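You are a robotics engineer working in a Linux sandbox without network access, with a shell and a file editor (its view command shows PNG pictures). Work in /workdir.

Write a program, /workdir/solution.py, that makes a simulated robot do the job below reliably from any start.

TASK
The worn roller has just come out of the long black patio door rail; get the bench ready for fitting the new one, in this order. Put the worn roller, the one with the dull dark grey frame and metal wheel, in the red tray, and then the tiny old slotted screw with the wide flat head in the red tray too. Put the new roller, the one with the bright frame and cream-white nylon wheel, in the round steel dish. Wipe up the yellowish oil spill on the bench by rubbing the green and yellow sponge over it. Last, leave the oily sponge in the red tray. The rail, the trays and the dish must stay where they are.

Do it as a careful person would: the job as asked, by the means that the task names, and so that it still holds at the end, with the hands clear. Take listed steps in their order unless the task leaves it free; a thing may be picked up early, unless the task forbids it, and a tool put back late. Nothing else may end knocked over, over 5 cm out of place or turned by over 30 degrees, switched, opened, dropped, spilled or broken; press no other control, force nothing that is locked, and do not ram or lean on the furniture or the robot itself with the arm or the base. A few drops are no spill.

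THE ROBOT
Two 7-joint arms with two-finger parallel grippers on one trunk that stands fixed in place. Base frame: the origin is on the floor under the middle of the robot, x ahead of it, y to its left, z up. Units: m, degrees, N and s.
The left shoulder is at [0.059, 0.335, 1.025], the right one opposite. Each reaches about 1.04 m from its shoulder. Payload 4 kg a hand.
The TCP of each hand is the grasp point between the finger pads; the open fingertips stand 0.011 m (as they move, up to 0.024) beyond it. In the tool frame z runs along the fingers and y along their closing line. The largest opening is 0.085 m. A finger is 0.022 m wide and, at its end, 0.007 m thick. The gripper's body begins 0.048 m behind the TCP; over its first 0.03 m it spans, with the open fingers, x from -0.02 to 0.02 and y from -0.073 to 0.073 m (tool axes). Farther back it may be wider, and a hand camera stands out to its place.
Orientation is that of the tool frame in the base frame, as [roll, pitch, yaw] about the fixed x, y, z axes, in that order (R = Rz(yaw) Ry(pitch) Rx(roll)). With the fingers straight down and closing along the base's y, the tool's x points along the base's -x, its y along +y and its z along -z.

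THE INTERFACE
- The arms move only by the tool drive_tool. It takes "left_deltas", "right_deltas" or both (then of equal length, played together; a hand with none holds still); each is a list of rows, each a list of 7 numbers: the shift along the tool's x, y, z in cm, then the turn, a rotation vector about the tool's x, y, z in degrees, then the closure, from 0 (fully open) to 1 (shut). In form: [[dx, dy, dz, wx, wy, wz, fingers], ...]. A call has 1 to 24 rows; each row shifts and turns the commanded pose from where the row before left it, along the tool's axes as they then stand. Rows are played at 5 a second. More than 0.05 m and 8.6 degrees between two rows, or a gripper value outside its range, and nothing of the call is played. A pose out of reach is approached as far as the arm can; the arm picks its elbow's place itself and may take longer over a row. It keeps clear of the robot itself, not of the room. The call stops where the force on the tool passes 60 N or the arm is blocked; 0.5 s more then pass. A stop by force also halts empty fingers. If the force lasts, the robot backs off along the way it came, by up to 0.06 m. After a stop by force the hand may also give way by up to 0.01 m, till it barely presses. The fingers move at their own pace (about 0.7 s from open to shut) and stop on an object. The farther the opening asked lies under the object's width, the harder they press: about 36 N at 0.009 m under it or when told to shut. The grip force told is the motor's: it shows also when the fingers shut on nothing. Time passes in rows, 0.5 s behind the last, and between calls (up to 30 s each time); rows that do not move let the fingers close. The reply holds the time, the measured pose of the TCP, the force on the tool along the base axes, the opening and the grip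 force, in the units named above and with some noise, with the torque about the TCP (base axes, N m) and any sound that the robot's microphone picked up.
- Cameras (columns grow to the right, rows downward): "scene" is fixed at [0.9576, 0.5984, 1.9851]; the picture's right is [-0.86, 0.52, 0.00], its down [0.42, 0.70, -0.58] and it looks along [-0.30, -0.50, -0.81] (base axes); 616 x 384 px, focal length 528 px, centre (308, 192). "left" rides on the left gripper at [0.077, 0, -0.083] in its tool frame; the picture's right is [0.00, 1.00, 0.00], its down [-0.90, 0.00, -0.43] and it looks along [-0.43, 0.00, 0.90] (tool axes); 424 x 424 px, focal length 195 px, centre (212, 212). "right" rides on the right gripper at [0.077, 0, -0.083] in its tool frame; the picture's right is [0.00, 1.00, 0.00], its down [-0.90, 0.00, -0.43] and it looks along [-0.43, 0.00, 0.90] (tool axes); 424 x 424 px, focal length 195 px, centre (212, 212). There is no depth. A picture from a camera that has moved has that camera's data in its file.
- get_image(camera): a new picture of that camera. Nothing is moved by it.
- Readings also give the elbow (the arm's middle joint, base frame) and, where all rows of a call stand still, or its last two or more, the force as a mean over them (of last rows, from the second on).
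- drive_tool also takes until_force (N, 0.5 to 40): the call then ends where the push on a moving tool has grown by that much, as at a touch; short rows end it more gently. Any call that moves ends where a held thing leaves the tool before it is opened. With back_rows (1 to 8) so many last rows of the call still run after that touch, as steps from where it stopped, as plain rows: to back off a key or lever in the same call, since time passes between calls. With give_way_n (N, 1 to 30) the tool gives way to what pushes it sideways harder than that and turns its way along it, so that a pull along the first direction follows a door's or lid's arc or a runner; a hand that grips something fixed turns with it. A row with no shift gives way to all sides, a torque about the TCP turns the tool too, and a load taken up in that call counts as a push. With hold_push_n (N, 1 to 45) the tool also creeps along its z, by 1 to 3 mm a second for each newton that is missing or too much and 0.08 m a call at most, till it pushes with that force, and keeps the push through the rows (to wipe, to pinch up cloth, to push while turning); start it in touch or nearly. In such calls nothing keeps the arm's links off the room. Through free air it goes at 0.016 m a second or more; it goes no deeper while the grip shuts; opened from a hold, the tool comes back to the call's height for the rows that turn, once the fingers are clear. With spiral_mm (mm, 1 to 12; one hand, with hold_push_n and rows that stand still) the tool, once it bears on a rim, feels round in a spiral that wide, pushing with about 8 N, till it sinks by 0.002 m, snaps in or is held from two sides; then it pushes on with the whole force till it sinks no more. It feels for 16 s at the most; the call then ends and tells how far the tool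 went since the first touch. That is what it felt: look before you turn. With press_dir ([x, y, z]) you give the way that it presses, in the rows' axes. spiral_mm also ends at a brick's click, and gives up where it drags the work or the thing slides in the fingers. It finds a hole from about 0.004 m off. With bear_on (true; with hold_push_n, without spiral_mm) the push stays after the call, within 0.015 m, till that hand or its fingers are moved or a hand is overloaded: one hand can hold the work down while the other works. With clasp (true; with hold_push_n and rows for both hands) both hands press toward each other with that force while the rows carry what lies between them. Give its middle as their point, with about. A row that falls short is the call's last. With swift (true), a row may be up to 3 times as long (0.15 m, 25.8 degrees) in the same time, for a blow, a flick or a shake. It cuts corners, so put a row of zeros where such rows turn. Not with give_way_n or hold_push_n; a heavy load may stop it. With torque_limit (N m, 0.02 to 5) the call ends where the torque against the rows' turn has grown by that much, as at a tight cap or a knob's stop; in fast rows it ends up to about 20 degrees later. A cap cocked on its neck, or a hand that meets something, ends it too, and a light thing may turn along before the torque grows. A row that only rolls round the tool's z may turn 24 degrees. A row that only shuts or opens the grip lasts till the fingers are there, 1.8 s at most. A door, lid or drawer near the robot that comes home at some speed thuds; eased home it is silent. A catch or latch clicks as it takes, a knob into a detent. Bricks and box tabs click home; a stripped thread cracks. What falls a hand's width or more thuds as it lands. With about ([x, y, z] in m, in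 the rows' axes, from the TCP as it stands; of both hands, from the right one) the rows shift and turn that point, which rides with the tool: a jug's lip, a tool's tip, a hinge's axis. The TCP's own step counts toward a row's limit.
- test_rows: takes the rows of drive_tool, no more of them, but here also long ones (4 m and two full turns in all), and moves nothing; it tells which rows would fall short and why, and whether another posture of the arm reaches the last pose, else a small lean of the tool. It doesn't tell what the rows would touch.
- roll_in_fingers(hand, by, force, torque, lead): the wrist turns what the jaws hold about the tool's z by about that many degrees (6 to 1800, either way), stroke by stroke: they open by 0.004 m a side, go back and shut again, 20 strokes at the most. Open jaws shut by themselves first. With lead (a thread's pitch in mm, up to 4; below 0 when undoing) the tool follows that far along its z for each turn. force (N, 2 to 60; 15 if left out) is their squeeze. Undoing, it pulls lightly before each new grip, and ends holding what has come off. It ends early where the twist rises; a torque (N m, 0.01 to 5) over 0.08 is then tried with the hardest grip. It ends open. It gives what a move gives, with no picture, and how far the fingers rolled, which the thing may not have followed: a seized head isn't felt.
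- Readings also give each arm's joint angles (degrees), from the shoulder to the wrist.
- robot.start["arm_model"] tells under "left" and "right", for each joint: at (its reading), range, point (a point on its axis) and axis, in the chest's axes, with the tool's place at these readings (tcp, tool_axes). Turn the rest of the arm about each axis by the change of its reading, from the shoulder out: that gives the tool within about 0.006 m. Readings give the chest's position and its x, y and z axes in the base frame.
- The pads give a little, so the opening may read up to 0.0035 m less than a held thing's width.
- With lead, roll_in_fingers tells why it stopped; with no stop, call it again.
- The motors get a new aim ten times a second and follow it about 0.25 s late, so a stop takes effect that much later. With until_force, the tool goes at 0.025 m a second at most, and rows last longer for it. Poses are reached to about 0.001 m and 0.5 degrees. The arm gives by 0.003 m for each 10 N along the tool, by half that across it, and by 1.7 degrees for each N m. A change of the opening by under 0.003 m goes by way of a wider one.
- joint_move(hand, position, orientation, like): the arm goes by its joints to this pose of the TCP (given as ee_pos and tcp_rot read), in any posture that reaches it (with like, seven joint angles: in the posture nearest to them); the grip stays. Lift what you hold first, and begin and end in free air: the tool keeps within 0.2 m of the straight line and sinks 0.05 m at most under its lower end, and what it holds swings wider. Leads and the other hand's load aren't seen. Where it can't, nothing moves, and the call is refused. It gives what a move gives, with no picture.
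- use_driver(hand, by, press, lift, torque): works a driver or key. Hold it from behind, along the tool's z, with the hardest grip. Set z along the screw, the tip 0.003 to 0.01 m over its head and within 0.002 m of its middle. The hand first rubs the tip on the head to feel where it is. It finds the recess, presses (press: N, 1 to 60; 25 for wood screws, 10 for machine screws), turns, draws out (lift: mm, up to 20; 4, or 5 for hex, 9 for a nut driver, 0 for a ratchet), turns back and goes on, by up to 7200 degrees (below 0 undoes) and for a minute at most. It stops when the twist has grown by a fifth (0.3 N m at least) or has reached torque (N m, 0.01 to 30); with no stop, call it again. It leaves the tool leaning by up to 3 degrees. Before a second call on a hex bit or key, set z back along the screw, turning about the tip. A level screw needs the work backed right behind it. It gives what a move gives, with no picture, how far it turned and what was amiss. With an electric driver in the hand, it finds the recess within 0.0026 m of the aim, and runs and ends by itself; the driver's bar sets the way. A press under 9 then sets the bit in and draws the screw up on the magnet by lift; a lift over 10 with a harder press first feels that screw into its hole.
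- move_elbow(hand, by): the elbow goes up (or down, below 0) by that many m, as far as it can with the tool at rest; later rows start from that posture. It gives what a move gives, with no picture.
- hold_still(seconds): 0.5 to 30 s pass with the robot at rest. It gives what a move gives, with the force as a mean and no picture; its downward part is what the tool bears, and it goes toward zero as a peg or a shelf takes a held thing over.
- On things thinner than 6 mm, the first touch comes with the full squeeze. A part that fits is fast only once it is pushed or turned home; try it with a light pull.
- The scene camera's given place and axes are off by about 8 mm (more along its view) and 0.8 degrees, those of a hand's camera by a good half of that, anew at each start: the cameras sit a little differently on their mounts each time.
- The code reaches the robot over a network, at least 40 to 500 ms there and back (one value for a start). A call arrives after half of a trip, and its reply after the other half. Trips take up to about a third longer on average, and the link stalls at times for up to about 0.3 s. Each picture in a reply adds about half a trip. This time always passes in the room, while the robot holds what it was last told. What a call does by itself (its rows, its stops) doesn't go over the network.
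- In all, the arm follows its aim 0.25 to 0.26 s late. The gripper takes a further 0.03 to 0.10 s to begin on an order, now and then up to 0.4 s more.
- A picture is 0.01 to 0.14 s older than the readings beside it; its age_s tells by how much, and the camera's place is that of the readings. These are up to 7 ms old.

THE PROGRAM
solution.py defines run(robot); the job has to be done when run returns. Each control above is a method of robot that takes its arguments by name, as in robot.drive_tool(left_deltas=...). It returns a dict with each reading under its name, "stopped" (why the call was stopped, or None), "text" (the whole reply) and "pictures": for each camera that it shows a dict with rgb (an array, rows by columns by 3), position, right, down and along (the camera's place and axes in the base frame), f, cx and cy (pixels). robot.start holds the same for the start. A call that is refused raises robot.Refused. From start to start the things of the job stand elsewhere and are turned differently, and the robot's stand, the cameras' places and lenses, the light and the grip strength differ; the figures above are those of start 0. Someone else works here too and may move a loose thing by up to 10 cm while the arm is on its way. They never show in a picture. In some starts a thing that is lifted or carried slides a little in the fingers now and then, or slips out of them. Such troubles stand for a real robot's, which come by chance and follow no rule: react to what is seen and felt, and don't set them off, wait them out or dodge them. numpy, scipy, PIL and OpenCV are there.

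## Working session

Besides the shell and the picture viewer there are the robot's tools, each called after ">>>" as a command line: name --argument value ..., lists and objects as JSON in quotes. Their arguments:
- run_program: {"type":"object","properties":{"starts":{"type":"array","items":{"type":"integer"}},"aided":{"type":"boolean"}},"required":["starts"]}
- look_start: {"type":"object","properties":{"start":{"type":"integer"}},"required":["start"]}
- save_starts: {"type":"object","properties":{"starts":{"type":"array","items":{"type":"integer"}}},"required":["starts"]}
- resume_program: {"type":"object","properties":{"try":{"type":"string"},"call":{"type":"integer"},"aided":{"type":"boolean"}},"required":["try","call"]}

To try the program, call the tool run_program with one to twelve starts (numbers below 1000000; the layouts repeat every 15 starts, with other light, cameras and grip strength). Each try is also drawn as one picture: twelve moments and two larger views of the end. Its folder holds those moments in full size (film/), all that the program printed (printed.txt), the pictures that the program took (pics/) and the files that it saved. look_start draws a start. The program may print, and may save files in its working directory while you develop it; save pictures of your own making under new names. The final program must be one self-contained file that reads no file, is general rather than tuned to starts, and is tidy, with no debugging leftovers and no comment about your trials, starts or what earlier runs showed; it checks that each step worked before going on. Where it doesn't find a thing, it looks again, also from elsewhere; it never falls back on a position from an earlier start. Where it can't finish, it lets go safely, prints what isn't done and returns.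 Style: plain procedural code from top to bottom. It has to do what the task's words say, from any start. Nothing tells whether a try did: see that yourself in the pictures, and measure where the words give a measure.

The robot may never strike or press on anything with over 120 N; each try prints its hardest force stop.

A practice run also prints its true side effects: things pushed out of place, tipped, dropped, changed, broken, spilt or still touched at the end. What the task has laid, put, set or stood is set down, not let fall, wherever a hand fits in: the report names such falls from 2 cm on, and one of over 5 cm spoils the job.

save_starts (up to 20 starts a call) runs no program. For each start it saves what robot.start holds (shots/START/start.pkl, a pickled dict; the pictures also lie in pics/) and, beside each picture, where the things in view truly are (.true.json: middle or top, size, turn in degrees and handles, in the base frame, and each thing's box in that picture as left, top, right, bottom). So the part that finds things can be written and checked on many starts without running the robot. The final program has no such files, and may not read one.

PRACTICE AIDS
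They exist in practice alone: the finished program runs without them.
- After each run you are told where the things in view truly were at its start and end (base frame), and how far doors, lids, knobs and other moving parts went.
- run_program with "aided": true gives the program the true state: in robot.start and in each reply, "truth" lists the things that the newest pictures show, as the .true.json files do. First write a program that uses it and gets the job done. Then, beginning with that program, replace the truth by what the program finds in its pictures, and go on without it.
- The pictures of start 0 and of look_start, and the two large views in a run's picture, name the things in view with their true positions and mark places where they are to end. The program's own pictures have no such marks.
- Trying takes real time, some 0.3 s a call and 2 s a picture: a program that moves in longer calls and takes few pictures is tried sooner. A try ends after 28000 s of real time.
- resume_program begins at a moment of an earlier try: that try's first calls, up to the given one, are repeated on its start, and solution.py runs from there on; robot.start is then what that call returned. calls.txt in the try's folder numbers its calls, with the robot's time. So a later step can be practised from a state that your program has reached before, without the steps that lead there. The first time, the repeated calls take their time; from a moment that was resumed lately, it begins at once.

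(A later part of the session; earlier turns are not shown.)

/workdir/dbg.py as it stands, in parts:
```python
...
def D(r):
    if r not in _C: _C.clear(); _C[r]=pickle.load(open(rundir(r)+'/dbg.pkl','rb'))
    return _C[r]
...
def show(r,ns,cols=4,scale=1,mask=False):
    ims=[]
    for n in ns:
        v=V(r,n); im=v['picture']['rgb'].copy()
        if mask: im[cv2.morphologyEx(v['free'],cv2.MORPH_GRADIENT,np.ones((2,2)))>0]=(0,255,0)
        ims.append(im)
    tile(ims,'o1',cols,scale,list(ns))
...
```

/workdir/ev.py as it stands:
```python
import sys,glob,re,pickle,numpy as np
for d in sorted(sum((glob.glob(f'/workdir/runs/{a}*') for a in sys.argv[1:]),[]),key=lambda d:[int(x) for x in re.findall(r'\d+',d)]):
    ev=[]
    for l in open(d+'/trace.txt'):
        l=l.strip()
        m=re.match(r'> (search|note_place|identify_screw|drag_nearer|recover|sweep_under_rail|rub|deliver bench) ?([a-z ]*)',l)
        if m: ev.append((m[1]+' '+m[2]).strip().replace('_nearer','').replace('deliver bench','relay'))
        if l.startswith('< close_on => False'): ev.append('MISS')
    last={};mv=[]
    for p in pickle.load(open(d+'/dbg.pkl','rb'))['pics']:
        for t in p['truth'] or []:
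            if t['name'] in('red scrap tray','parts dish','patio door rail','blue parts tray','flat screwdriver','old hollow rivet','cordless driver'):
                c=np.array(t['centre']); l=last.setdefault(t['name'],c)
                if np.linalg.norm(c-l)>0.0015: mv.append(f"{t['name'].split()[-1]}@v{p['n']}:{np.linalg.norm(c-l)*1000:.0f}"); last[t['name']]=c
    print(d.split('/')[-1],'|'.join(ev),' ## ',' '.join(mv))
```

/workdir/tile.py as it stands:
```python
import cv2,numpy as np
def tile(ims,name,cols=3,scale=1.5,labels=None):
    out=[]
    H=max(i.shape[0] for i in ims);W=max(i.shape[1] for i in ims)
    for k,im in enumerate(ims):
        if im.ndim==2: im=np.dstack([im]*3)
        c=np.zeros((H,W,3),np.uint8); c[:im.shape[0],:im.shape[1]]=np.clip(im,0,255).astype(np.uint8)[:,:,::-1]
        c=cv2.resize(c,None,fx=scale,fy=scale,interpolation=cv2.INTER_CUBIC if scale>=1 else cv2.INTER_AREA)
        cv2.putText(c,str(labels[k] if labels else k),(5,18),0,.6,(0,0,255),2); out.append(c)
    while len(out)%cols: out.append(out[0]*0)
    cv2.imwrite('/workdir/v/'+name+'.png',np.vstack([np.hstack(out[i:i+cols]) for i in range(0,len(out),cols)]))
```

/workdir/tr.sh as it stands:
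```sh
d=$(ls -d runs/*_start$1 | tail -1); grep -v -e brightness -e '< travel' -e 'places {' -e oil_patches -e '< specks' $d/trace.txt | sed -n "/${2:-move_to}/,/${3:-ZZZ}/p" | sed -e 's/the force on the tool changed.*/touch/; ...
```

>>> run_program --starts '[70006,81247,92318,103389,114460,125531,136602,147673,158744,169815,180886,191957]'

```text
start 70006: the program ran to its end; ended at 313 s after 145 calls; force stops 0; side effects: none; picture: runs/036_start70006/film.png
truly, at the start (base frame, m): worn door roller middle [0.307, 0.495, 0.918], turned -25.0 degrees; red scrap tray middle [0.396, 0.707, 0.875], turned -45.0 degrees; old slotted screw middle [0.319, 0.665, 0.868], turned -155.0 degrees; new nylon roller middle [0.768, 0.679, 0.867], turned -18.0 degrees; parts dish middle [0.532, 0.271, 0.882], turned -179.0 degrees; sponge middle [0.53, 0.63, 0.876]; worn wheel at the rail's vice end middle [0.285, 0.496, 0.918], turned to 0.0 degrees (shut 0.0, open 360.0); deck board offcut middle [0.215, 0.617, 0.872], turned -45.0 degrees; driver chuck middle [0.659, 0.124, 0.885], turned to -0.0 degrees (shut 0.0, open 360.0); torque collar middle [0.677, 0.103, 0.885], turned to 80.0 degrees (shut 0.0, open 240.0); direction switch middle [0.69, 0.045, 0.885], slid to 0.014 (shut 0.0, open 0.014); driver trigger middle [0.73, 0.103, 0.885], slid to -0.0 (shut 0.0, open 0.008); cordless driver middle [0.755, 0.092, 0.885], turned 131.0 degrees
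truly, at the end (base frame, m): worn door roller middle [0.417, 0.682, 0.871], turned 16.0 degrees; red scrap tray middle [0.396, 0.707, 0.875], turned -45.0 degrees; old slotted screw middle [0.438, 0.719, 0.872], turned -154.0 degrees; new nylon roller middle [0.537, 0.278, 0.871], turned -1.0 degrees; parts dish middle [0.532, 0.271, 0.882], turned -179.0 degrees; sponge middle [0.375, 0.724, 0.88]; deck board offcut middle [0.215, 0.617, 0.872], turned -45.0 degrees; worn wheel at the rail's vice end middle [0.4, 0.667, 0.871], turned to 2.5 degrees (shut 0.0, open 360.0); nylon roller wheel middle [0.516, 0.269, 0.871], turned to 2.4 degrees (shut 0.0, open 360.0); old hollow rivet middle [0.459, 0.701, 0.866], turned -45.0 degrees; new hollow rivet middle [0.592, 0.689, 0.866], turned -127.0 degrees
truly, parts that move: worn wheel at the rail's vice end turns from 0 (shut) to 360 (open) degrees: 0 at the start, 0 to 2.5 on the way, 2.5 at the end; driver chuck turns from 0 (shut) to 360 (open) degrees: -0 at the start, -0 to -0 on the way, -0 at the end; torque collar turns from 0 (shut) to 240 (open) degrees: 80 at the start, 80 to 80 on the way, 80 at the end; direction switch slides from 0 (shut) to 14 (open) mm: 14 at the start, 14 to 14 on the way, 14 at the end; driver trigger slides from 0 (shut) to 8 (open) mm: -0 at the start, -0 to -0 on the way, -0 at the end; orange front battery latch turns from 0 (shut) to 7 (open) degrees: -0 at the start, -0 to -0 on the way, -0 at the end; nylon roller wheel turns from 0 (shut) to 360 (open) degrees: -0 at the start, -0 to 2.4 on the way, 2.4 at the end; pliers handle turns from 0 (shut) to 26 (open) degrees: 11 at the start, 11 to 11 on the way, 11 at the end
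The job is done.

start 81247: the program ran to its end; ended at 341 s after 153 calls; force stops 0; side effects: none; picture: runs/036_start81247/film.png
truly, at the start (base frame, m): worn door roller middle [0.518, 0.083, 0.918], turned -70.0 degrees; red scrap tray middle [0.73, 0.17, 0.875], turned -90.0 degrees; old slotted screw middle [0.545, 0.039, 0.868], turned 61.0 degrees; new nylon roller middle [0.82, -0.082, 0.867], turned 26.0 degrees; parts dish middle [0.572, -0.268, 0.882], turned -66.0 degrees; sponge middle [0.909, 0.195, 0.876]; worn wheel at the rail's vice end middle [0.502, 0.099, 0.918], turned to 0.0 degrees (shut 0.0, open 360.0); deck board offcut middle [0.538, 0.234, 0.872], turned -90.0 degrees; driver chuck middle [0.503, -0.428, 0.885], turned to -0.0 degrees (shut 0.0, open 360.0); torque collar middle [0.502, -0.456, 0.885], turned to 80.0 degrees (shut 0.0, open 240.0); direction switch middle [0.469, -0.506, 0.885], slid to 0.014 (shut 0.0, open 0.014); driver trigger middle [0.539, -0.494, 0.885], slid to -0.0 (shut 0.0, open 0.008); patio door rail middle [0.529, 0.47, 0.898], turned -90.0 degrees; cordless driver middle [0.549, -0.52, 0.885], turned 86.0 degrees; nylon roller wheel middle [0.805, -0.1, 0.867], turned to -0.0 degrees (shut 0.0, open 360.0); orange front battery latch middle [0.643, -0.498, 0.885], turned to -0.0 degrees (shut 0.0, open 7.0)
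truly, at the end (base frame, m): worn door roller middle [0.717, 0.146, 0.871], turned 0.0 degrees; red scrap tray middle [0.73, 0.17, 0.875], turned -90.0 degrees; old slotted screw middle [0.764, 0.15, 0.872], turned -60.0 degrees; new nylon roller middle [0.578, -0.262, 0.871], turned 0.0 degrees; parts dish middle [0.572, -0.268, 0.882], turned -66.0 degrees; sponge middle [0.732, 0.195, 0.88]; direction switch middle [0.469, -0.506, 0.885], slid to 0.014 (shut 0.0, open 0.014); torque collar middle [0.502, -0.456, 0.885], turned to 80.0 degrees (shut 0.0, open 240.0); patio door rail middle [0.529, 0.47, 0.898], turned -90.0 degrees; driver chuck middle [0.503, -0.428, 0.885], turned to -0.0 degrees (shut 0.0, open 360.0); cordless driver middle [0.549, -0.52, 0.885], turned 86.0 degrees; driver trigger middle [0.539, -0.494, 0.885], slid to -0.0 (shut 0.0, open 0.008); nylon roller wheel middle [0.557, -0.271, 0.871], turned to 1.9 degrees (shut 0.0, open 360.0); orange front battery latch middle [0.643, -0.498, 0.885], turned to -0.0 degrees (shut 0.0, open 7.0); orange-latched battery middle [0.633, -0.526, 0.885], turned 86.0 degrees; deck board offcut middle [0.538, 0.234, 0.872], turned -90.0 degrees
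truly, parts that move: worn wheel at the rail's vice end turns from 0 (shut) to 360 (open) degrees: 0 at the start, 0 to 1.5 on the way, 1.5 at the end; driver chuck turns from 0 (shut) to 360 (open) degrees: -0 at the start, -0 to -0 on the way, -0 at the end; torque collar turns from 0 (shut) to 240 (open) degrees: 80 at the start, 80 to 80 on the way, 80 at the end; direction switch slides from 0 (shut) to 14 (open) mm: 14 at the start, 14 to 14 on the way, 14 at the end; driver trigger slides from 0 (shut) to 8 (open) mm: -0 at the start, -0 to -0 on the way, -0 at the end; nylon roller wheel turns from 0 (shut) to 360 (open) degrees: -0 at the start, -0 to 2.3 on the way, 1.9 at the end; orange front battery latch turns from 0 (shut) to 7 (open) degrees: -0 at the start, -0 to -0 on the way, -0 at the end; pliers handle turns from 0 (shut) to 26 (open) degrees: 11 at the start, 11 to 11 on the way, 11 at the end
The job is done.

start 92318: the program ran to its end; ended at 339 s after 146 calls; force stops 0; side effects: none; picture: runs/036_start92318/film.png
truly, at the start (base frame, m): worn door roller middle [0.518, 0.183, 0.918], turned -70.0 degrees; red scrap tray middle [0.73, 0.27, 0.875], turned -90.0 degrees; old slotted screw middle [0.492, -0.033, 0.868], turned -113.0 degrees; new nylon roller middle [0.803, -0.297, 0.867], turned 128.0 degrees; parts dish middle [0.552, -0.183, 0.882], turned 133.0 degrees; sponge middle [0.77, 0.12, 0.876]; worn wheel at the rail's vice end middle [0.502, 0.199, 0.918], turned to 0.0 degrees (shut 0.0, open 360.0); driver chuck middle [0.503, -0.328, 0.885], turned to -0.0 degrees (shut 0.0, open 360.0); torque collar middle [0.502, -0.356, 0.885], turned to 80.0 degrees (shut 0.0, open 240.0);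 deck board offcut middle [0.538, 0.334, 0.872], turned -90.0 degrees; direction switch middle [0.469, -0.406, 0.885], slid to 0.014 (shut 0.0, open 0.014); driver trigger middle [0.539, -0.394, 0.885], slid to -0.0 (shut 0.0, open 0.008); cordless driver middle [0.549, -0.42, 0.885], turned 86.0 degrees; orange front battery latch middle [0.643, -0.398, 0.885], turned to -0.0 degrees (shut 0.0, open 7.0); orange-latched battery middle [0.633, -0.426, 0.885], turned 86.0 degrees
truly, at the end (base frame, m): worn door roller middle [0.73, 0.227, 0.871], turned -46.0 degrees; red scrap tray middle [0.73, 0.27, 0.875], turned -90.0 degrees; old slotted screw middle [0.766, 0.252, 0.872], turned -98.0 degrees; new nylon roller middle [0.549, -0.189, 0.871], turned -164.0 degrees; parts dish middle [0.552, -0.183, 0.882], turned 133.0 degrees; sponge middle [0.728, 0.294, 0.88]; direction switch middle [0.469, -0.406, 0.885], slid to 0.014 (shut 0.0, open 0.014); cordless driver middle [0.549, -0.42, 0.885], turned 86.0 degrees; torque collar middle [0.502, -0.356, 0.885], turned to 80.0 degrees (shut 0.0, open 240.0); patio door rail middle [0.529, 0.57, 0.898], turned -90.0 degrees; driver trigger middle [0.539, -0.394, 0.885], slid to -0.0 (shut 0.0, open 0.008); driver chuck middle [0.503, -0.328, 0.885], turned to -0.0 degrees (shut 0.0, open 360.0); deck board offcut middle [0.538, 0.334, 0.872], turned -90.0 degrees; orange-latched battery middle [0.633, -0.426, 0.885], turned 86.0 degrees; orange front battery latch middle [0.643, -0.398, 0.885], turned to -0.0 degrees (shut 0.0, open 7.0)
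truly, parts that move: worn wheel at the rail's vice end turns from 0 (shut) to 360 (open) degrees: 0 at the start, 0 to 1.7 on the way, 1.7 at the end; driver chuck turns from 0 (shut) to 360 (open) degrees: -0 at the start, -0 to -0 on the way, -0 at the end; torque collar turns from 0 (shut) to 240 (open) degrees: 80 at the start, 80 to 80 on the way, 80 at the end; direction switch slides from 0 (shut) to 14 (open) mm: 14 at the start, 14 to 14 on the way, 14 at the end; driver trigger slides from 0 (shut) to 8 (open) mm: -0 at the start, -0 to -0 on the way, -0 at the end; orange front battery latch turns from 0 (shut) to 7 (open) degrees: -0 at the start, -0 to -0 on the way, -0 at the end; nylon roller wheel turns from 0 (shut) to 360 (open) degrees: -0 at the start, -1.7 to -0 on the way, -1 at the end; pliers handle turns from 0 (shut) to 26 (open) degrees: 11 at the start, 11 to 11 on the way, 11 at the end
The job is done.

start 103389: the program ran to its end; ended at 352 s after 141 calls; force stops 0; side effects: none; picture: runs/036_start103389/film.png
truly, at the start (base frame, m): worn door roller middle [0.518, 0.133, 0.918], turned -70.0 degrees; red scrap tray middle [0.73, 0.22, 0.875], turned -90.0 degrees; new nylon roller middle [0.745, -0.342, 0.867], turned 75.0 degrees; parts dish middle [0.575, -0.204, 0.882], turned 33.0 degrees; sponge middle [0.881, -0.054, 0.876]; worn wheel at the rail's vice end middle [0.502, 0.149, 0.918], turned to 0.0 degrees (shut 0.0, open 360.0); deck board offcut middle [0.538, 0.284, 0.872], turned -90.0 degrees; driver chuck middle [0.503, -0.379, 0.885], turned to -0.0 degrees (shut 0.0, open 360.0); torque collar middle [0.501, -0.406, 0.885], turned to 80.0 degrees (shut 0.0, open 240.0)
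truly, at the end (base frame, m): worn door roller middle [0.733, 0.178, 0.871], turned -46.0 degrees; red scrap tray middle [0.73, 0.22, 0.875], turned -90.0 degrees; old slotted screw middle [0.765, 0.203, 0.872], turned -58.0 degrees; new nylon roller middle [0.581, -0.198, 0.871], turned -1.0 degrees; parts dish middle [0.575, -0.204, 0.882], turned 33.0 degrees; sponge middle [0.73, 0.242, 0.88]; direction switch middle [0.469, -0.456, 0.885], slid to 0.014 (shut 0.0, open 0.014); torque collar middle [0.501, -0.406, 0.885], turned to 80.0 degrees (shut 0.0, open 240.0); driver chuck middle [0.503, -0.379, 0.885], turned to -0.0 degrees (shut 0.0, open 360.0); patio door rail middle [0.529, 0.52, 0.898], turned -90.0 degrees; cordless driver middle [0.549, -0.47, 0.885], turned 86.0 degrees; driver trigger middle [0.539, -0.444, 0.885], slid to -0.0 (shut 0.0, open 0.008); deck board offcut middle [0.538, 0.284, 0.872], turned -90.0 degrees; orange-latched battery middle [0.633, -0.476, 0.885], turned 86.0 degrees; orange front battery latch middle [0.643, -0.448, 0.885], turned to -0.0 degrees (shut 0.0, open 7.0); nylon roller wheel middle [0.561, -0.208, 0.871], turned to -0.8 degrees (shut 0.0, open 360.0)
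truly, parts that move: worn wheel at the rail's vice end turns from 0 (shut) to 360 (open) degrees: 0 at the start, 0 to 2.6 on the way, 2.5 at the end; driver chuck turns from 0 (shut) to 360 (open) degrees: -0 at the start, -0 to -0 on the way, -0 at the end; torque collar turns from 0 (shut) to 240 (open) degrees: 80 at the start, 80 to 80 on the way, 80 at the end; direction switch slides from 0 (shut) to 14 (open) mm: 14 at the start, 14 to 14 on the way, 14 at the end; driver trigger slides from 0 (shut) to 8 (open) mm: -0 at the start, -0 to -0 on the way, -0 at the end; orange front battery latch turns from 0 (shut) to 7 (open) degrees: -0 at the start, -0 to -0 on the way, -0 at the end; nylon roller wheel turns from 0 (shut) to 360 (open) degrees: -0 at the start, -1.9 to -0 on the way, -0.8 at the end; pliers handle turns from 0 (shut) to 26 (open) degrees: 11 at the start, 11 to 11 on the way, 11 at the end
The job is done.

start 114460: the program ran to its end; ended at 300 s after 143 calls; force stops 0; side effects: none; picture: runs/036_start114460/film.png
truly, at the start (base frame, m): worn door roller middle [0.568, 0.083, 0.918], turned -70.0 degrees; red scrap tray middle [0.78, 0.17, 0.875], turned -90.0 degrees; old slotted screw middle [0.586, -0.149, 0.868], turned -101.0 degrees; new nylon roller middle [0.822, -0.104, 0.867], turned -160.0 degrees; parts dish middle [0.584, -0.263, 0.882], turned -164.0 degrees; sponge middle [0.932, -0.079, 0.876]; worn wheel at the rail's vice end middle [0.552, 0.099, 0.918], turned to 0.0 degrees (shut 0.0, open 360.0); deck board offcut middle [0.588, 0.234, 0.872], turned -90.0 degrees; driver chuck middle [0.553, -0.429, 0.885], turned to -0.0 degrees (shut 0.0, open 360.0); torque collar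 middle [0.551, -0.456, 0.885], turned to 80.0 degrees (shut 0.0, open 240.0); direction switch middle [0.519, -0.506, 0.885], slid to 0.014 (shut 0.0, open 0.014); patio door rail middle [0.579, 0.47, 0.898], turned -90.0 degrees; driver trigger middle [0.589, -0.494, 0.885], slid to -0.0 (shut 0.0, open 0.008)
truly, at the end (base frame, m): worn door roller middle [0.771, 0.14, 0.871], turned -12.0 degrees; red scrap tray middle [0.78, 0.17, 0.875], turned -90.0 degrees; old slotted screw middle [0.815, 0.15, 0.872], turned 5.0 degrees; new nylon roller middle [0.58, -0.27, 0.871], turned -165.0 degrees; parts dish middle [0.584, -0.263, 0.882], turned -164.0 degrees; sponge middle [0.783, 0.192, 0.88]; direction switch middle [0.519, -0.506, 0.885], slid to 0.014 (shut 0.0, open 0.014); torque collar middle [0.551, -0.456, 0.885], turned to 80.0 degrees (shut 0.0, open 240.0); driver chuck middle [0.553, -0.429, 0.885], turned to -0.0 degrees (shut 0.0, open 360.0); patio door rail middle [0.579, 0.47, 0.898], turned -90.0 degrees; cordless driver middle [0.599, -0.52, 0.885], turned 86.0 degrees; driver trigger middle [0.589, -0.494, 0.885], slid to -0.0 (shut 0.0, open 0.008); nylon roller wheel middle [0.598, -0.256, 0.871], turned to -0.9 degrees (shut 0.0, open 360.0); deck board offcut middle [0.588, 0.234, 0.872], turned -90.0 degrees
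truly, parts that move: worn wheel at the rail's vice end turns from 0 (shut) to 360 (open) degrees: 0 at the start, 0 to 4.2 on the way, 4.2 at the end; driver chuck turns from 0 (shut) to 360 (open) degrees: -0 at the start, -0 to -0 on the way, -0 at the end; torque collar turns from 0 (shut) to 240 (open) degrees: 80 at the start, 80 to 80 on the way, 80 at the end; direction switch slides from 0 (shut) to 14 (open) mm: 14 at the start, 14 to 14 on the way, 14 at the end; driver trigger slides from 0 (shut) to 8 (open) mm: -0 at the start, -0 to -0 on the way, -0 at the end; orange front battery latch turns from 0 (shut) to 7 (open) degrees: -0 at the start, -0 to -0 on the way, -0 at the end; nylon roller wheel turns from 0 (shut) to 360 (open) degrees: -0 at the start, -0.9 to -0 on the way, -0.9 at the end; pliers handle turns from 0 (shut) to 26 (open) degrees: 11 at the start, 11 to 11 on the way, 11 at the end
The job is done.

start 125531: the program ran to its end; ended at 347 s after 141 calls; force stops 0; side effects: none; picture: runs/036_start125531/film.png
truly, at the start (base frame, m): worn door roller middle [0.468, 0.083, 0.918], turned -70.0 degrees; red scrap tray middle [0.68, 0.17, 0.875], turned -90.0 degrees; new nylon roller middle [0.792, -0.32, 0.867], turned -15.0 degrees; parts dish middle [0.458, -0.217, 0.882], turned -169.0 degrees; sponge middle [0.739, -0.121, 0.876]; worn wheel at the rail's vice end middle [0.452, 0.099, 0.918], turned to 0.0 degrees (shut 0.0, open 360.0); driver chuck middle [0.453, -0.429, 0.885], turned to -0.0 degrees (shut 0.0, open 360.0); torque collar middle [0.451, -0.456, 0.885], turned to 80.0 degrees (shut 0.0, open 240.0); deck board offcut middle [0.488, 0.234, 0.872], turned -90.0 degrees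; driver trigger middle [0.489, -0.494, 0.885], slid to -0.0 (shut 0.0, open 0.008); direction switch middle [0.419, -0.506, 0.885], slid to 0.014 (shut 0.0, open 0.014); cordless driver middle [0.499, -0.52, 0.885], turned 86.0 degrees; orange front battery latch middle [0.593, -0.498, 0.885], turned to -0.0 degrees (shut 0.0, open 7.0); orange-latched battery middle [0.583, -0.526, 0.885], turned 86.0 degrees
truly, at the end (base frame, m): worn door roller middle [0.677, 0.132, 0.871], turned -45.0 degrees; red scrap tray middle [0.68, 0.17, 0.875], turned -90.0 degrees; old slotted screw middle [0.713, 0.151, 0.872], turned -143.0 degrees; new nylon roller middle [0.461, -0.211, 0.871], turned 14.0 degrees; parts dish middle [0.458, -0.217, 0.882], turned -169.0 degrees; sponge middle [0.678, 0.195, 0.88]; direction switch middle [0.419, -0.506, 0.885], slid to 0.014 (shut 0.0, open 0.014); patio door rail middle [0.479, 0.47, 0.898], turned -90.0 degrees; torque collar middle [0.451, -0.456, 0.885], turned to 80.0 degrees (shut 0.0, open 240.0); driver chuck middle [0.453, -0.429, 0.885], turned to -0.0 degrees (shut 0.0, open 360.0); cordless driver middle [0.499, -0.52, 0.885], turned 86.0 degrees; driver trigger middle [0.489, -0.494, 0.885], slid to -0.0 (shut 0.0, open 0.008); orange front battery latch middle [0.593, -0.498, 0.885], turned to -0.0 degrees (shut 0.0, open 7.0); orange-latched battery middle [0.583, -0.526, 0.885], turned 86.0 degrees; nylon roller wheel middle [0.443, -0.225, 0.871], turned to 2.2 degrees (shut 0.0, open 360.0); deck board offcut middle [0.488, 0.234, 0.872], turned -90.0 degrees
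truly, parts that move: worn wheel at the rail's vice end turns from 0 (shut) to 360 (open) degrees: 0 at the start, 0 to 3.8 on the way, 3.7 at the end; driver chuck turns from 0 (shut) to 360 (open) degrees: -0 at the start, -0 to -0 on the way, -0 at the end; torque collar turns from 0 (shut) to 240 (open) degrees: 80 at the start, 80 to 80 on the way, 80 at the end; driver trigger slides from 0 (shut) to 8 (open) mm: -0 at the start, -0 to -0 on the way, -0 at the end; direction switch slides from 0 (shut) to 14 (open) mm: 14 at the start, 14 to 14 on the way, 14 at the end; orange front battery latch turns from 0 (shut) to 7 (open) degrees: -0 at the start, -0 to -0 on the way, -0 at the end; nylon roller wheel turns from 0 (shut) to 360 (open) degrees: -0 at the start, -0 to 2.2 on the way, 2.2 at the end; pliers handle turns from 0 (shut) to 26 (open) degrees: 11 at the start, 11 to 11 on the way, 11 at the end
The job is done.

start 136602: the program ran to its end; ended at 327 s after 157 calls; force stops 0; side effects: none; picture: runs/036_start136602/film.png
truly, at the start (base frame, m): worn door roller middle [0.568, 0.133, 0.918], turned -70.0 degrees; red scrap tray middle [0.78, 0.22, 0.875], turned -90.0 degrees; new nylon roller middle [0.804, -0.078, 0.867], turned 127.0 degrees; parts dish middle [0.612, -0.236, 0.882], turned 175.0 degrees; sponge middle [0.82, 0.07, 0.876]; worn wheel at the rail's vice end middle [0.552, 0.149, 0.918], turned to 0.0 degrees (shut 0.0, open 360.0); driver chuck middle [0.553, -0.379, 0.885], turned to -0.0 degrees (shut 0.0, open 360.0); deck board offcut middle [0.588, 0.284, 0.872], turned -90.0 degrees; torque collar middle [0.551, -0.406, 0.885], turned to 80.0 degrees (shut 0.0, open 240.0);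 direction switch middle [0.519, -0.456, 0.885], slid to 0.014 (shut 0.0, open 0.014); driver trigger middle [0.589, -0.444, 0.885], slid to -0.0 (shut 0.0, open 0.008); cordless driver middle [0.599, -0.47, 0.885], turned 86.0 degrees; orange front battery latch middle [0.693, -0.448, 0.885], turned to -0.0 degrees (shut 0.0, open 7.0)
truly, at the end (base frame, m): worn door roller middle [0.764, 0.195, 0.871], turned 0.0 degrees; red scrap tray middle [0.781, 0.22, 0.875], turned -90.0 degrees; old slotted screw middle [0.815, 0.202, 0.872], turned -46.0 degrees; new nylon roller middle [0.605, -0.233, 0.871], turned 104.0 degrees; parts dish middle [0.612, -0.236, 0.882], turned 175.0 degrees; sponge middle [0.782, 0.243, 0.88]; direction switch middle [0.519, -0.456, 0.885], slid to 0.014 (shut 0.0, open 0.014); torque collar middle [0.551, -0.406, 0.885], turned to 80.0 degrees (shut 0.0, open 240.0); driver chuck middle [0.553, -0.379, 0.885], turned to -0.0 degrees (shut 0.0, open 360.0); patio door rail middle [0.579, 0.52, 0.898], turned -90.0 degrees; cordless driver middle [0.599, -0.47, 0.885], turned 86.0 degrees; driver trigger middle [0.589, -0.444, 0.885], slid to -0.0 (shut 0.0, open 0.008); deck board offcut middle [0.588, 0.284, 0.872], turned -90.0 degrees; orange-latched battery middle [0.683, -0.476, 0.885], turned 86.0 degrees; orange front battery latch middle [0.693, -0.448, 0.885], turned to -0.0 degrees (shut 0.0, open 7.0); nylon roller wheel middle [0.619, -0.25, 0.871], turned to -0.4 degrees (shut 0.0, open 360.0)
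truly, parts that move: worn wheel at the rail's vice end turns from 0 (shut) to 360 (open) degrees: 0 at the start, 0 to 2.9 on the way, 2.8 at the end; driver chuck turns from 0 (shut) to 360 (open) degrees: -0 at the start, -0 to -0 on the way, -0 at the end; torque collar turns from 0 (shut) to 240 (open) degrees: 80 at the start, 80 to 80 on the way, 80 at the end; direction switch slides from 0 (shut) to 14 (open) mm: 14 at the start, 14 to 14 on the way, 14 at the end; driver trigger slides from 0 (shut) to 8 (open) mm: -0 at the start, -0 to -0 on the way, -0 at the end; orange front battery latch turns from 0 (shut) to 7 (open) degrees: -0 at the start, -0 to -0 on the way, -0 at the end; nylon roller wheel turns from 0 (shut) to 360 (open) degrees: -0 at the start, -4 to -0 on the way, -0.4 at the end; pliers handle turns from 0 (shut) to 26 (open) degrees: 11 at the start, 11 to 11 on the way, 11 at the end
The job is done.

start 147673: the program ran to its end; ended at 525 s after 229 calls; force stops 0; side effects: none; picture: runs/036_start147673/film.png
truly, at the start (base frame, m): worn door roller middle [0.468, 0.083, 0.918], turned -70.0 degrees; red scrap tray middle [0.68, 0.17, 0.875], turned -90.0 degrees; new nylon roller middle [0.766, -0.104, 0.867], turned 102.0 degrees; parts dish middle [0.482, -0.257, 0.882], turned -159.0 degrees; sponge middle [0.83, 0.163, 0.876]; worn wheel at the rail's vice end middle [0.452, 0.099, 0.918], turned to 0.0 degrees (shut 0.0, open 360.0); driver chuck middle [0.453, -0.429, 0.885], turned to -0.0 degrees (shut 0.0, open 360.0); deck board offcut middle [0.488, 0.234, 0.872], turned -90.0 degrees; torque collar middle [0.451, -0.456, 0.885], turned to 80.0 degrees (shut 0.0, open 240.0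); driver trigger middle [0.489, -0.494, 0.885], slid to -0.0 (shut 0.0, open 0.008); direction switch middle [0.419, -0.506, 0.885], slid to 0.014 (shut 0.0, open 0.014); cordless driver middle [0.499, -0.52, 0.885], turned 86.0 degrees; orange front battery latch middle [0.593, -0.498, 0.885], turned to -0.0 degrees (shut 0.0, open 7.0); orange-latched battery middle [0.583, -0.526, 0.885], turned 86.0 degrees
truly, at the end (base frame, m): worn door roller middle [0.682, 0.13, 0.871], turned -46.0 degrees; red scrap tray middle [0.68, 0.17, 0.875], turned -90.0 degrees; old slotted screw middle [0.711, 0.153, 0.868], turned -97.0 degrees; new nylon roller middle [0.476, -0.256, 0.871], turned 89.0 degrees; parts dish middle [0.482, -0.257, 0.882], turned -159.0 degrees; sponge middle [0.68, 0.195, 0.88]; direction switch middle [0.419, -0.506, 0.885], slid to 0.014 (shut 0.0, open 0.014); patio door rail middle [0.479, 0.47, 0.898], turned -90.0 degrees; torque collar middle [0.451, -0.456, 0.885], turned to 80.0 degrees (shut 0.0, open 240.0); driver chuck middle [0.453, -0.429, 0.885], turned to -0.0 degrees (shut 0.0, open 360.0); cordless driver middle [0.499, -0.52, 0.885], turned 86.0 degrees; driver trigger middle [0.489, -0.494, 0.885], slid to -0.0 (shut 0.0, open 0.008); nylon roller wheel middle [0.486, -0.277, 0.871], turned to -1.3 degrees (shut 0.0, open 360.0); orange-latched battery middle [0.583, -0.526, 0.885], turned 86.0 degrees; deck board offcut middle [0.488, 0.234, 0.872], turned -90.0 degrees
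truly, parts that move: worn wheel at the rail's vice end turns from 0 (shut) to 360 (open) degrees: 0 at the start, 0 to 1.7 on the way, 1.7 at the end; driver chuck turns from 0 (shut) to 360 (open) degrees: -0 at the start, -0 to -0 on the way, -0 at the end; torque collar turns from 0 (shut) to 240 (open) degrees: 80 at the start, 80 to 80 on the way, 80 at the end; driver trigger slides from 0 (shut) to 8 (open) mm: -0 at the start, -0 to -0 on the way, -0 at the end; direction switch slides from 0 (shut) to 14 (open) mm: 14 at the start, 14 to 14 on the way, 14 at the end; orange front battery latch turns from 0 (shut) to 7 (open) degrees: -0 at the start, -0 to -0 on the way, -0 at the end; nylon roller wheel turns from 0 (shut) to 360 (open) degrees: -0 at the start, -3.4 to -0 on the way, -1.3 at the end; pliers handle turns from 0 (shut) to 26 (open) degrees: 11 at the start, 11 to 11 on the way, 11 at the end
The job is done.

start 158744: the program ran to its end; ended at 397 s after 183 calls; force stops 0; side effects: none; picture: runs/036_start158744/film.png
truly, at the start (base frame, m): worn door roller middle [0.568, 0.133, 0.918], turned -70.0 degrees; red scrap tray middle [0.78, 0.22, 0.875], turned -90.0 degrees; new nylon roller middle [0.993, -0.087, 0.867], turned 128.0 degrees; parts dish middle [0.576, -0.211, 0.882], turned -73.0 degrees; sponge middle [0.82, 0.07, 0.876]; worn wheel at the rail's vice end middle [0.552, 0.149, 0.918], turned to 0.0 degrees (shut 0.0, open 360.0); deck board offcut middle [0.588, 0.284, 0.872], turned -90.0 degrees
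truly, at the end (base frame, m): worn door roller middle [0.764, 0.196, 0.871], turned -1.0 degrees; red scrap tray middle [0.78, 0.219, 0.875], turned -90.0 degrees; old slotted screw middle [0.813, 0.203, 0.872], turned 93.0 degrees; new nylon roller middle [0.573, -0.222, 0.871], turned -135.0 degrees; parts dish middle [0.576, -0.211, 0.882], turned -73.0 degrees; sponge middle [0.776, 0.231, 0.889]; direction switch middle [0.519, -0.456, 0.885], slid to 0.014 (shut 0.0, open 0.014); torque collar middle [0.551, -0.406, 0.885], turned to 80.0 degrees (shut 0.0, open 240.0); patio door rail middle [0.579, 0.52, 0.898], turned -90.0 degrees; driver chuck middle [0.553, -0.379, 0.885], turned to -0.0 degrees (shut 0.0, open 360.0); cordless driver middle [0.599, -0.47, 0.885], turned 86.0 degrees; driver trigger middle [0.589, -0.444, 0.885], slid to -0.0 (shut 0.0, open 0.008); deck board offcut middle [0.588, 0.284, 0.872], turned -90.0 degrees; orange-latched battery middle [0.683, -0.476, 0.885], turned 86.0 degrees; nylon roller wheel middle [0.581, -0.201, 0.871], turned to -6.2 degrees (shut 0.0, open 360.0)
truly, parts that move: worn wheel at the rail's vice end turns from 0 (shut) to 360 (open) degrees: 0 at the start, 0 to 4.1 on the way, 4.1 at the end; direction switch slides from 0 (shut) to 14 (open) mm: 14 at the start, 14 to 14 on the way, 14 at the end; torque collar turns from 0 (shut) to 240 (open) degrees: 80 at the start, 80 to 80 on the way, 80 at the end; driver chuck turns from 0 (shut) to 360 (open) degrees: -0 at the start, -0 to -0 on the way, -0 at the end; driver trigger slides from 0 (shut) to 8 (open) mm: -0 at the start, -0 to -0 on the way, -0 at the end; orange front battery latch turns from 0 (shut) to 7 (open) degrees: -0 at the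 start, -0 to -0 on the way, -0 at the end; nylon roller wheel turns from 0 (shut) to 360 (open) degrees: -0 at the start, -6.3 to 0.2 on the way, -6.2 at the end; pliers handle turns from 0 (shut) to 26 (open) degrees: 11 at the start, 11 to 11 on the way, 11 at the end
The job is done.

start 169815: the program ran to its end; ended at 329 s after 151 calls; force stops 0; side effects: none; picture: runs/036_start169815/film.png
truly, at the start (base frame, m): worn door roller middle [0.518, 0.133, 0.918], turned -70.0 degrees; red scrap tray middle [0.73, 0.22, 0.875], turned -90.0 degrees; old slotted screw middle [0.737, -0.081, 0.868], turned -77.0 degrees; new nylon roller middle [0.809, -0.09, 0.867], turned 63.0 degrees; parts dish middle [0.526, -0.133, 0.882], turned 87.0 degrees; sponge middle [0.77, 0.07, 0.876]; worn wheel at the rail's vice end middle [0.502, 0.149, 0.918], turned to 0.0 degrees (shut 0.0, open 360.0); driver chuck middle [0.503, -0.379, 0.885], turned to -0.0 degrees (shut 0.0, open 360.0); deck board offcut middle [0.538, 0.284, 0.872], turned -90.0 degrees; torque collar middle [0.501, -0.406, 0.885], turned to 80.0 degrees (shut 0.0, open 240.0); direction switch middle [0.469, -0.456, 0.885], slid to 0.014 (shut 0.0, open 0.014)
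truly, at the end (base frame, m): worn door roller middle [0.718, 0.198, 0.871], turned -1.0 degrees; red scrap tray middle [0.73, 0.22, 0.875], turned -90.0 degrees; old slotted screw middle [0.764, 0.202, 0.872], turned -46.0 degrees; new nylon roller middle [0.53, -0.125, 0.871], turned 44.0 degrees; parts dish middle [0.526, -0.133, 0.882], turned 87.0 degrees; sponge middle [0.725, 0.245, 0.88]; direction switch middle [0.469, -0.456, 0.885], slid to 0.014 (shut 0.0, open 0.014); torque collar middle [0.501, -0.406, 0.885], turned to 80.0 degrees (shut 0.0, open 240.0); driver chuck middle [0.503, -0.379, 0.885], turned to -0.0 degrees (shut 0.0, open 360.0); patio door rail middle [0.529, 0.52, 0.898], turned -90.0 degrees; cordless driver middle [0.549, -0.47, 0.885], turned 86.0 degrees; driver trigger middle [0.539, -0.444, 0.885], slid to -0.0 (shut 0.0, open 0.008); deck board offcut middle [0.538, 0.284, 0.872], turned -90.0 degrees; orange-latched battery middle [0.633, -0.476, 0.885], turned 86.0 degrees; orange front battery latch middle [0.643, -0.448, 0.885], turned to -0.0 degrees (shut 0.0, open 7.0)
truly, parts that move: worn wheel at the rail's vice end turns from 0 (shut) to 360 (open) degrees: 0 at the start, 0 to 3.2 on the way, 3.2 at the end; driver chuck turns from 0 (shut) to 360 (open) degrees: -0 at the start, -0 to -0 on the way, -0 at the end; torque collar turns from 0 (shut) to 240 (open) degrees: 80 at the start, 80 to 80 on the way, 80 at the end; direction switch slides from 0 (shut) to 14 (open) mm: 14 at the start, 14 to 14 on the way, 14 at the end; driver trigger slides from 0 (shut) to 8 (open) mm: -0 at the start, -0 to -0 on the way, -0 at the end; orange front battery latch turns from 0 (shut) to 7 (open) degrees: -0 at the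 start, -0 to -0 on the way, -0 at the end; nylon roller wheel turns from 0 (shut) to 360 (open) degrees: -0 at the start, -0 to 1.4 on the way, 0.7 at the end; pliers handle turns from 0 (shut) to 26 (open) degrees: 11 at the start, 11 to 11 on the way, 11 at the end
The job is done.

start 180886: the program ran to its end; ended at 318 s after 141 calls; force stops 0; side effects: none; picture: runs/036_start180886/film.png
truly, at the start (base frame, m): worn door roller middle [0.308, 0.495, 0.918], turned -25.0 degrees; red scrap tray middle [0.396, 0.707, 0.875], turned -45.0 degrees; old slotted screw middle [0.32, 0.665, 0.868], turned -155.0 degrees; new nylon roller middle [0.768, 0.678, 0.867], turned -18.0 degrees; parts dish middle [0.532, 0.271, 0.882], turned -179.0 degrees; sponge middle [0.53, 0.629, 0.876]; worn wheel at the rail's vice end middle [0.285, 0.496, 0.918], turned to 0.0 degrees (shut 0.0, open 360.0); deck board offcut middle [0.215, 0.617, 0.872], turned -45.0 degrees; old hollow rivet middle [0.46, 0.7, 0.866], turned -45.0 degrees; blue parts tray middle [0.622, 0.7, 0.868], turned 45.0 degrees; driver chuck middle [0.659, 0.124, 0.885], turned to -0.0 degrees (shut 0.0, open 360.0); torque collar middle [0.677, 0.103, 0.885], turned to 80.0 degrees (shut 0.0, open 240.0); direction switch middle [0.69, 0.045, 0.885], slid to 0.014 (shut 0.0, open 0.014); flat screwdriver middle [0.739, 0.464, 0.873], turned -142.0 degrees
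truly, at the end (base frame, m): worn door roller middle [0.416, 0.684, 0.871], turned 16.0 degrees; red scrap tray middle [0.396, 0.707, 0.875], turned -45.0 degrees; old slotted screw middle [0.438, 0.721, 0.872], turned -155.0 degrees; new nylon roller middle [0.535, 0.279, 0.871], turned -2.0 degrees; parts dish middle [0.532, 0.271, 0.882], turned -179.0 degrees; sponge middle [0.374, 0.726, 0.88]; deck board offcut middle [0.215, 0.617, 0.872], turned -45.0 degrees; worn wheel at the rail's vice end middle [0.399, 0.669, 0.871], turned to 1.5 degrees (shut 0.0, open 360.0); nylon roller wheel middle [0.513, 0.27, 0.871], turned to 4.6 degrees (shut 0.0, open 360.0); old hollow rivet middle [0.459, 0.7, 0.866], turned -45.0 degrees; new hollow rivet middle [0.592, 0.689, 0.866], turned -127.0 degrees
truly, parts that move: worn wheel at the rail's vice end turns from 0 (shut) to 360 (open) degrees: 0 at the start, 0 to 1.5 on the way, 1.5 at the end; driver chuck turns from 0 (shut) to 360 (open) degrees: -0 at the start, -0 to -0 on the way, -0 at the end; torque collar turns from 0 (shut) to 240 (open) degrees: 80 at the start, 80 to 80 on the way, 80 at the end; direction switch slides from 0 (shut) to 14 (open) mm: 14 at the start, 14 to 14 on the way, 14 at the end; driver trigger slides from 0 (shut) to 8 (open) mm: -0 at the start, -0 to -0 on the way, -0 at the end; orange front battery latch turns from 0 (shut) to 7 (open) degrees: -0 at the start, -0 to -0 on the way, -0 at the end; nylon roller wheel turns from 0 (shut) to 360 (open) degrees: -0 at the start, -0 to 4.6 on the way, 4.6 at the end; pliers handle turns from 0 (shut) to 26 (open) degrees: 11 at the start, 11 to 11 on the way, 11 at the end
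The job is done.

start 191957: the program ran to its end; ended at 303 s after 143 calls; force stops 0; side effects: none; picture: runs/036_start191957/film.png
truly, at the start (base frame, m): worn door roller middle [0.518, 0.083, 0.918], turned -70.0 degrees; red scrap tray middle [0.73, 0.17, 0.875], turned -90.0 degrees; new nylon roller middle [0.732, -0.133, 0.867], turned -56.0 degrees; parts dish middle [0.51, -0.243, 0.882], turned -167.0 degrees; sponge middle [0.847, -0.142, 0.876]; worn wheel at the rail's vice end middle [0.502, 0.099, 0.918], turned to 0.0 degrees (shut 0.0, open 360.0); deck board offcut middle [0.538, 0.234, 0.872], turned -90.0 degrees; patio door rail middle [0.529, 0.47, 0.898], turned -90.0 degrees; driver chuck middle [0.503, -0.429, 0.885], turned to -0.0 degrees (shut 0.0, open 360.0)
truly, at the end (base frame, m): worn door roller middle [0.72, 0.147, 0.871], turned 1.0 degrees; red scrap tray middle [0.731, 0.17, 0.875], turned -90.0 degrees; old slotted screw middle [0.768, 0.152, 0.872], turned -125.0 degrees; new nylon roller middle [0.512, -0.237, 0.871], turned 14.0 degrees; parts dish middle [0.51, -0.243, 0.882], turned -167.0 degrees; sponge middle [0.729, 0.195, 0.88]; direction switch middle [0.469, -0.506, 0.885], slid to 0.014 (shut 0.0, open 0.014); torque collar middle [0.501, -0.456, 0.885], turned to 80.0 degrees (shut 0.0, open 240.0); patio door rail middle [0.529, 0.47, 0.898], turned -90.0 degrees; driver chuck middle [0.503, -0.429, 0.885], turned to -0.0 degrees (shut 0.0, open 360.0); cordless driver middle [0.549, -0.52, 0.885], turned 86.0 degrees; driver trigger middle [0.539, -0.494, 0.885], slid to -0.0 (shut 0.0, open 0.008); nylon roller wheel middle [0.494, -0.252, 0.871], turned to 2.6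 degrees (shut 0.0, open 360.0); deck board offcut middle [0.538, 0.234, 0.872], turned -90.0 degrees
truly, parts that move: worn wheel at the rail's vice end turns from 0 (shut) to 360 (open) degrees: 0 at the start, 0 to 0.9 on the way, 0.9 at the end; driver chuck turns from 0 (shut) to 360 (open) degrees: -0 at the start, -0 to -0 on the way, -0 at the end; direction switch slides from 0 (shut) to 14 (open) mm: 14 at the start, 14 to 14 on the way, 14 at the end; torque collar turns from 0 (shut) to 240 (open) degrees: 80 at the start, 80 to 80 on the way, 80 at the end; driver trigger slides from 0 (shut) to 8 (open) mm: -0 at the start, -0 to -0 on the way, -0 at the end; orange front battery latch turns from 0 (shut) to 7 (open) degrees: -0 at the start, -0 to -0 on the way, -0 at the end; nylon roller wheel turns from 0 (shut) to 360 (open) degrees: -0 at the start, -0 to 2.6 on the way, 2.6 at the end; pliers handle turns from 0 (shut) to 26 (open) degrees: 11 at the start, 11 to 11 on the way, 11 at the end
The job is done.
```

```bash
cd /workdir; python ev.py 036 | cut -c1-260; sh tr.sh 158744 'move_to sponge' | grep -v -e 'spot blue' -e screwdriver | head -40; python -c "
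from dbg import *
n=len(D(158744)['pics']); show(158744,[n-7,n-6,n-5,n-1],4,1)"
```

```text
036_start70006 identify_screw|rub  ##  
036_start81247 identify_screw|drag sponge|rub  ##  
036_start92318 identify_screw|rub  ##  
036_start103389 identify_screw|rub  ##  
036_start114460 identify_screw|rub  ##  
036_start125531 identify_screw|rub  ##  
036_start136602 identify_screw|drag sponge|rub  ##  
036_start147673 identify_screw|identify_screw|sweep_under_rail|search screw|rub  ##  
036_start158744 identify_screw|drag new roller|relay|drag sponge|rub  ##  
036_start169815 identify_screw|rub  ##  
036_start180886 identify_screw|rub  ##  
036_start191957 identify_screw|rub  ##  
> move_to sponge red tray
 > deliver red tray
 > check_container red tray
 #163 right 10 t 366.7 [0.6457, 0.1423, 0.9709] F [-0.9, 0.0, 0.2] w 0.0412 g 5.1 
 #164 pic v35 right
 < spot red tray [v35] [0.778 0.2206 0.8596] 0.008 => {at=[0.778 0.2196 0.8596] score=0.4271 yaw=90.01} 
 < spot worn roller [v35] [0.7646 0.1979 0.8636] 0.008 => None 
 < spot worn roller [v35] [0.7646 0.1979 0.8636] 0.12 => None 
 < spot red tray [v35] [0.778 0.2206 0.8596] 0.012 => {at=[0.778 0.2196 0.8596] score=0.4271 yaw=90.01} 
 < check_container => None (18.9s)
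 > set_down [ 0.7749 0.2253 0.9003 419.9788 52.4 ]
 #165 right 7 t 369.4 [0.7748, 0.2254, 0.9431] F [0.5, 0.4, 0.4] w 0.0412 g 4.9 
 #166 right 1 uf=6 t 370.2 [0.7753, 0.2248, 0.9459] F [0.2, 0.1, -0.2] w 0.0412 g 4.5 
 #167 right 7 uf=4 t 372.2 [0.7753, 0.2245, 0.9144] F [0.4, 0.9, 1.5] w 0.0412 g 5.6 
 #168 right 10 uf=3 t 374.2 [0.7748, 0.2255, 0.9085] F [1.2, 0.9, 3.0] w 0.0417 g 5.9  row 7 : touch
 #169 right 1 t 375.0 [0.7745, 0.2247, 0.9092] F [-0.1, 0.7, 3.8] w 0.0417 g 5.8 
 #170 right 5 t 377.6 [0.7744, 0.2247, 0.9079] F [0.3, 0.7, -0.1] w 0.0689 g 0.1 
 > part_from_sponge right [ 0.7748 0.2255 0.9085 59.862 52.5004]
 #171 right 4 t 378.9 [0.7745, 0.2258, 0.9333] F [0.0, 0.6, -1.0] w 0.0689 g 0.2 
 #172 pic v36 right
 < sponge_comes_along right => False 
 < part_from_sponge => None (7.2s)
 #173 right 3 t 380.3 [0.7754, 0.2254, 0.9689] F [0.7, -0.7, -0.2] w 0.0689 g 0.1 
 < set_down => None (60.0s)
 < deliver => None (79.2s)
 > look_after sponge
 #174 right 3 t 381.8 [0.7754, 0.2254, 0.969] F [0.0, 0.2, 0.1] w 0.0854 g 0.0 
 #175 pic v37 right
 < spot red tray [v37] [0.778 0.2206 0.8596] 0.008 => None 
 < spot red tray [v37] [0.778 0.2206 0.8596] 0.12 => None 
 < spot worn roller [v37] [0.7646 0.1979 0.8636] 0.008 => None 
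 < spot worn roller [v37] [0.7646 0.1979 0.8636] 0.12 => None 
 < spot sponge [v37] [0.7779 0.2309 0.8718] 0.035 => {at=[0.7775 0.2363 0.8636] score=0.3459 yaw=58.93} 
 < look_after => None (3.2s)
< move_to => None (82.4s)
 #176 right 13 t 385.7 [0.6012, -0.2074, 1.0187] F [0.6, 0.3, -0.2] w 0.0854 g 0.0 
#177 pic v38 right
#178 pic v39 right
< spot dish [v39] [ 0.5756 -0.212 0.8596] 0.008 => {at=[ 0.5771 -0.2112 0.8596] score=0.5133 yaw=0} 
< spot new roller [v39] [ 0.5747 -0.2213 0.8636] 0.008 => {at=[ 0.5735 -0.2228 0.8636] score=0.4822 yaw=-135.5} 
```

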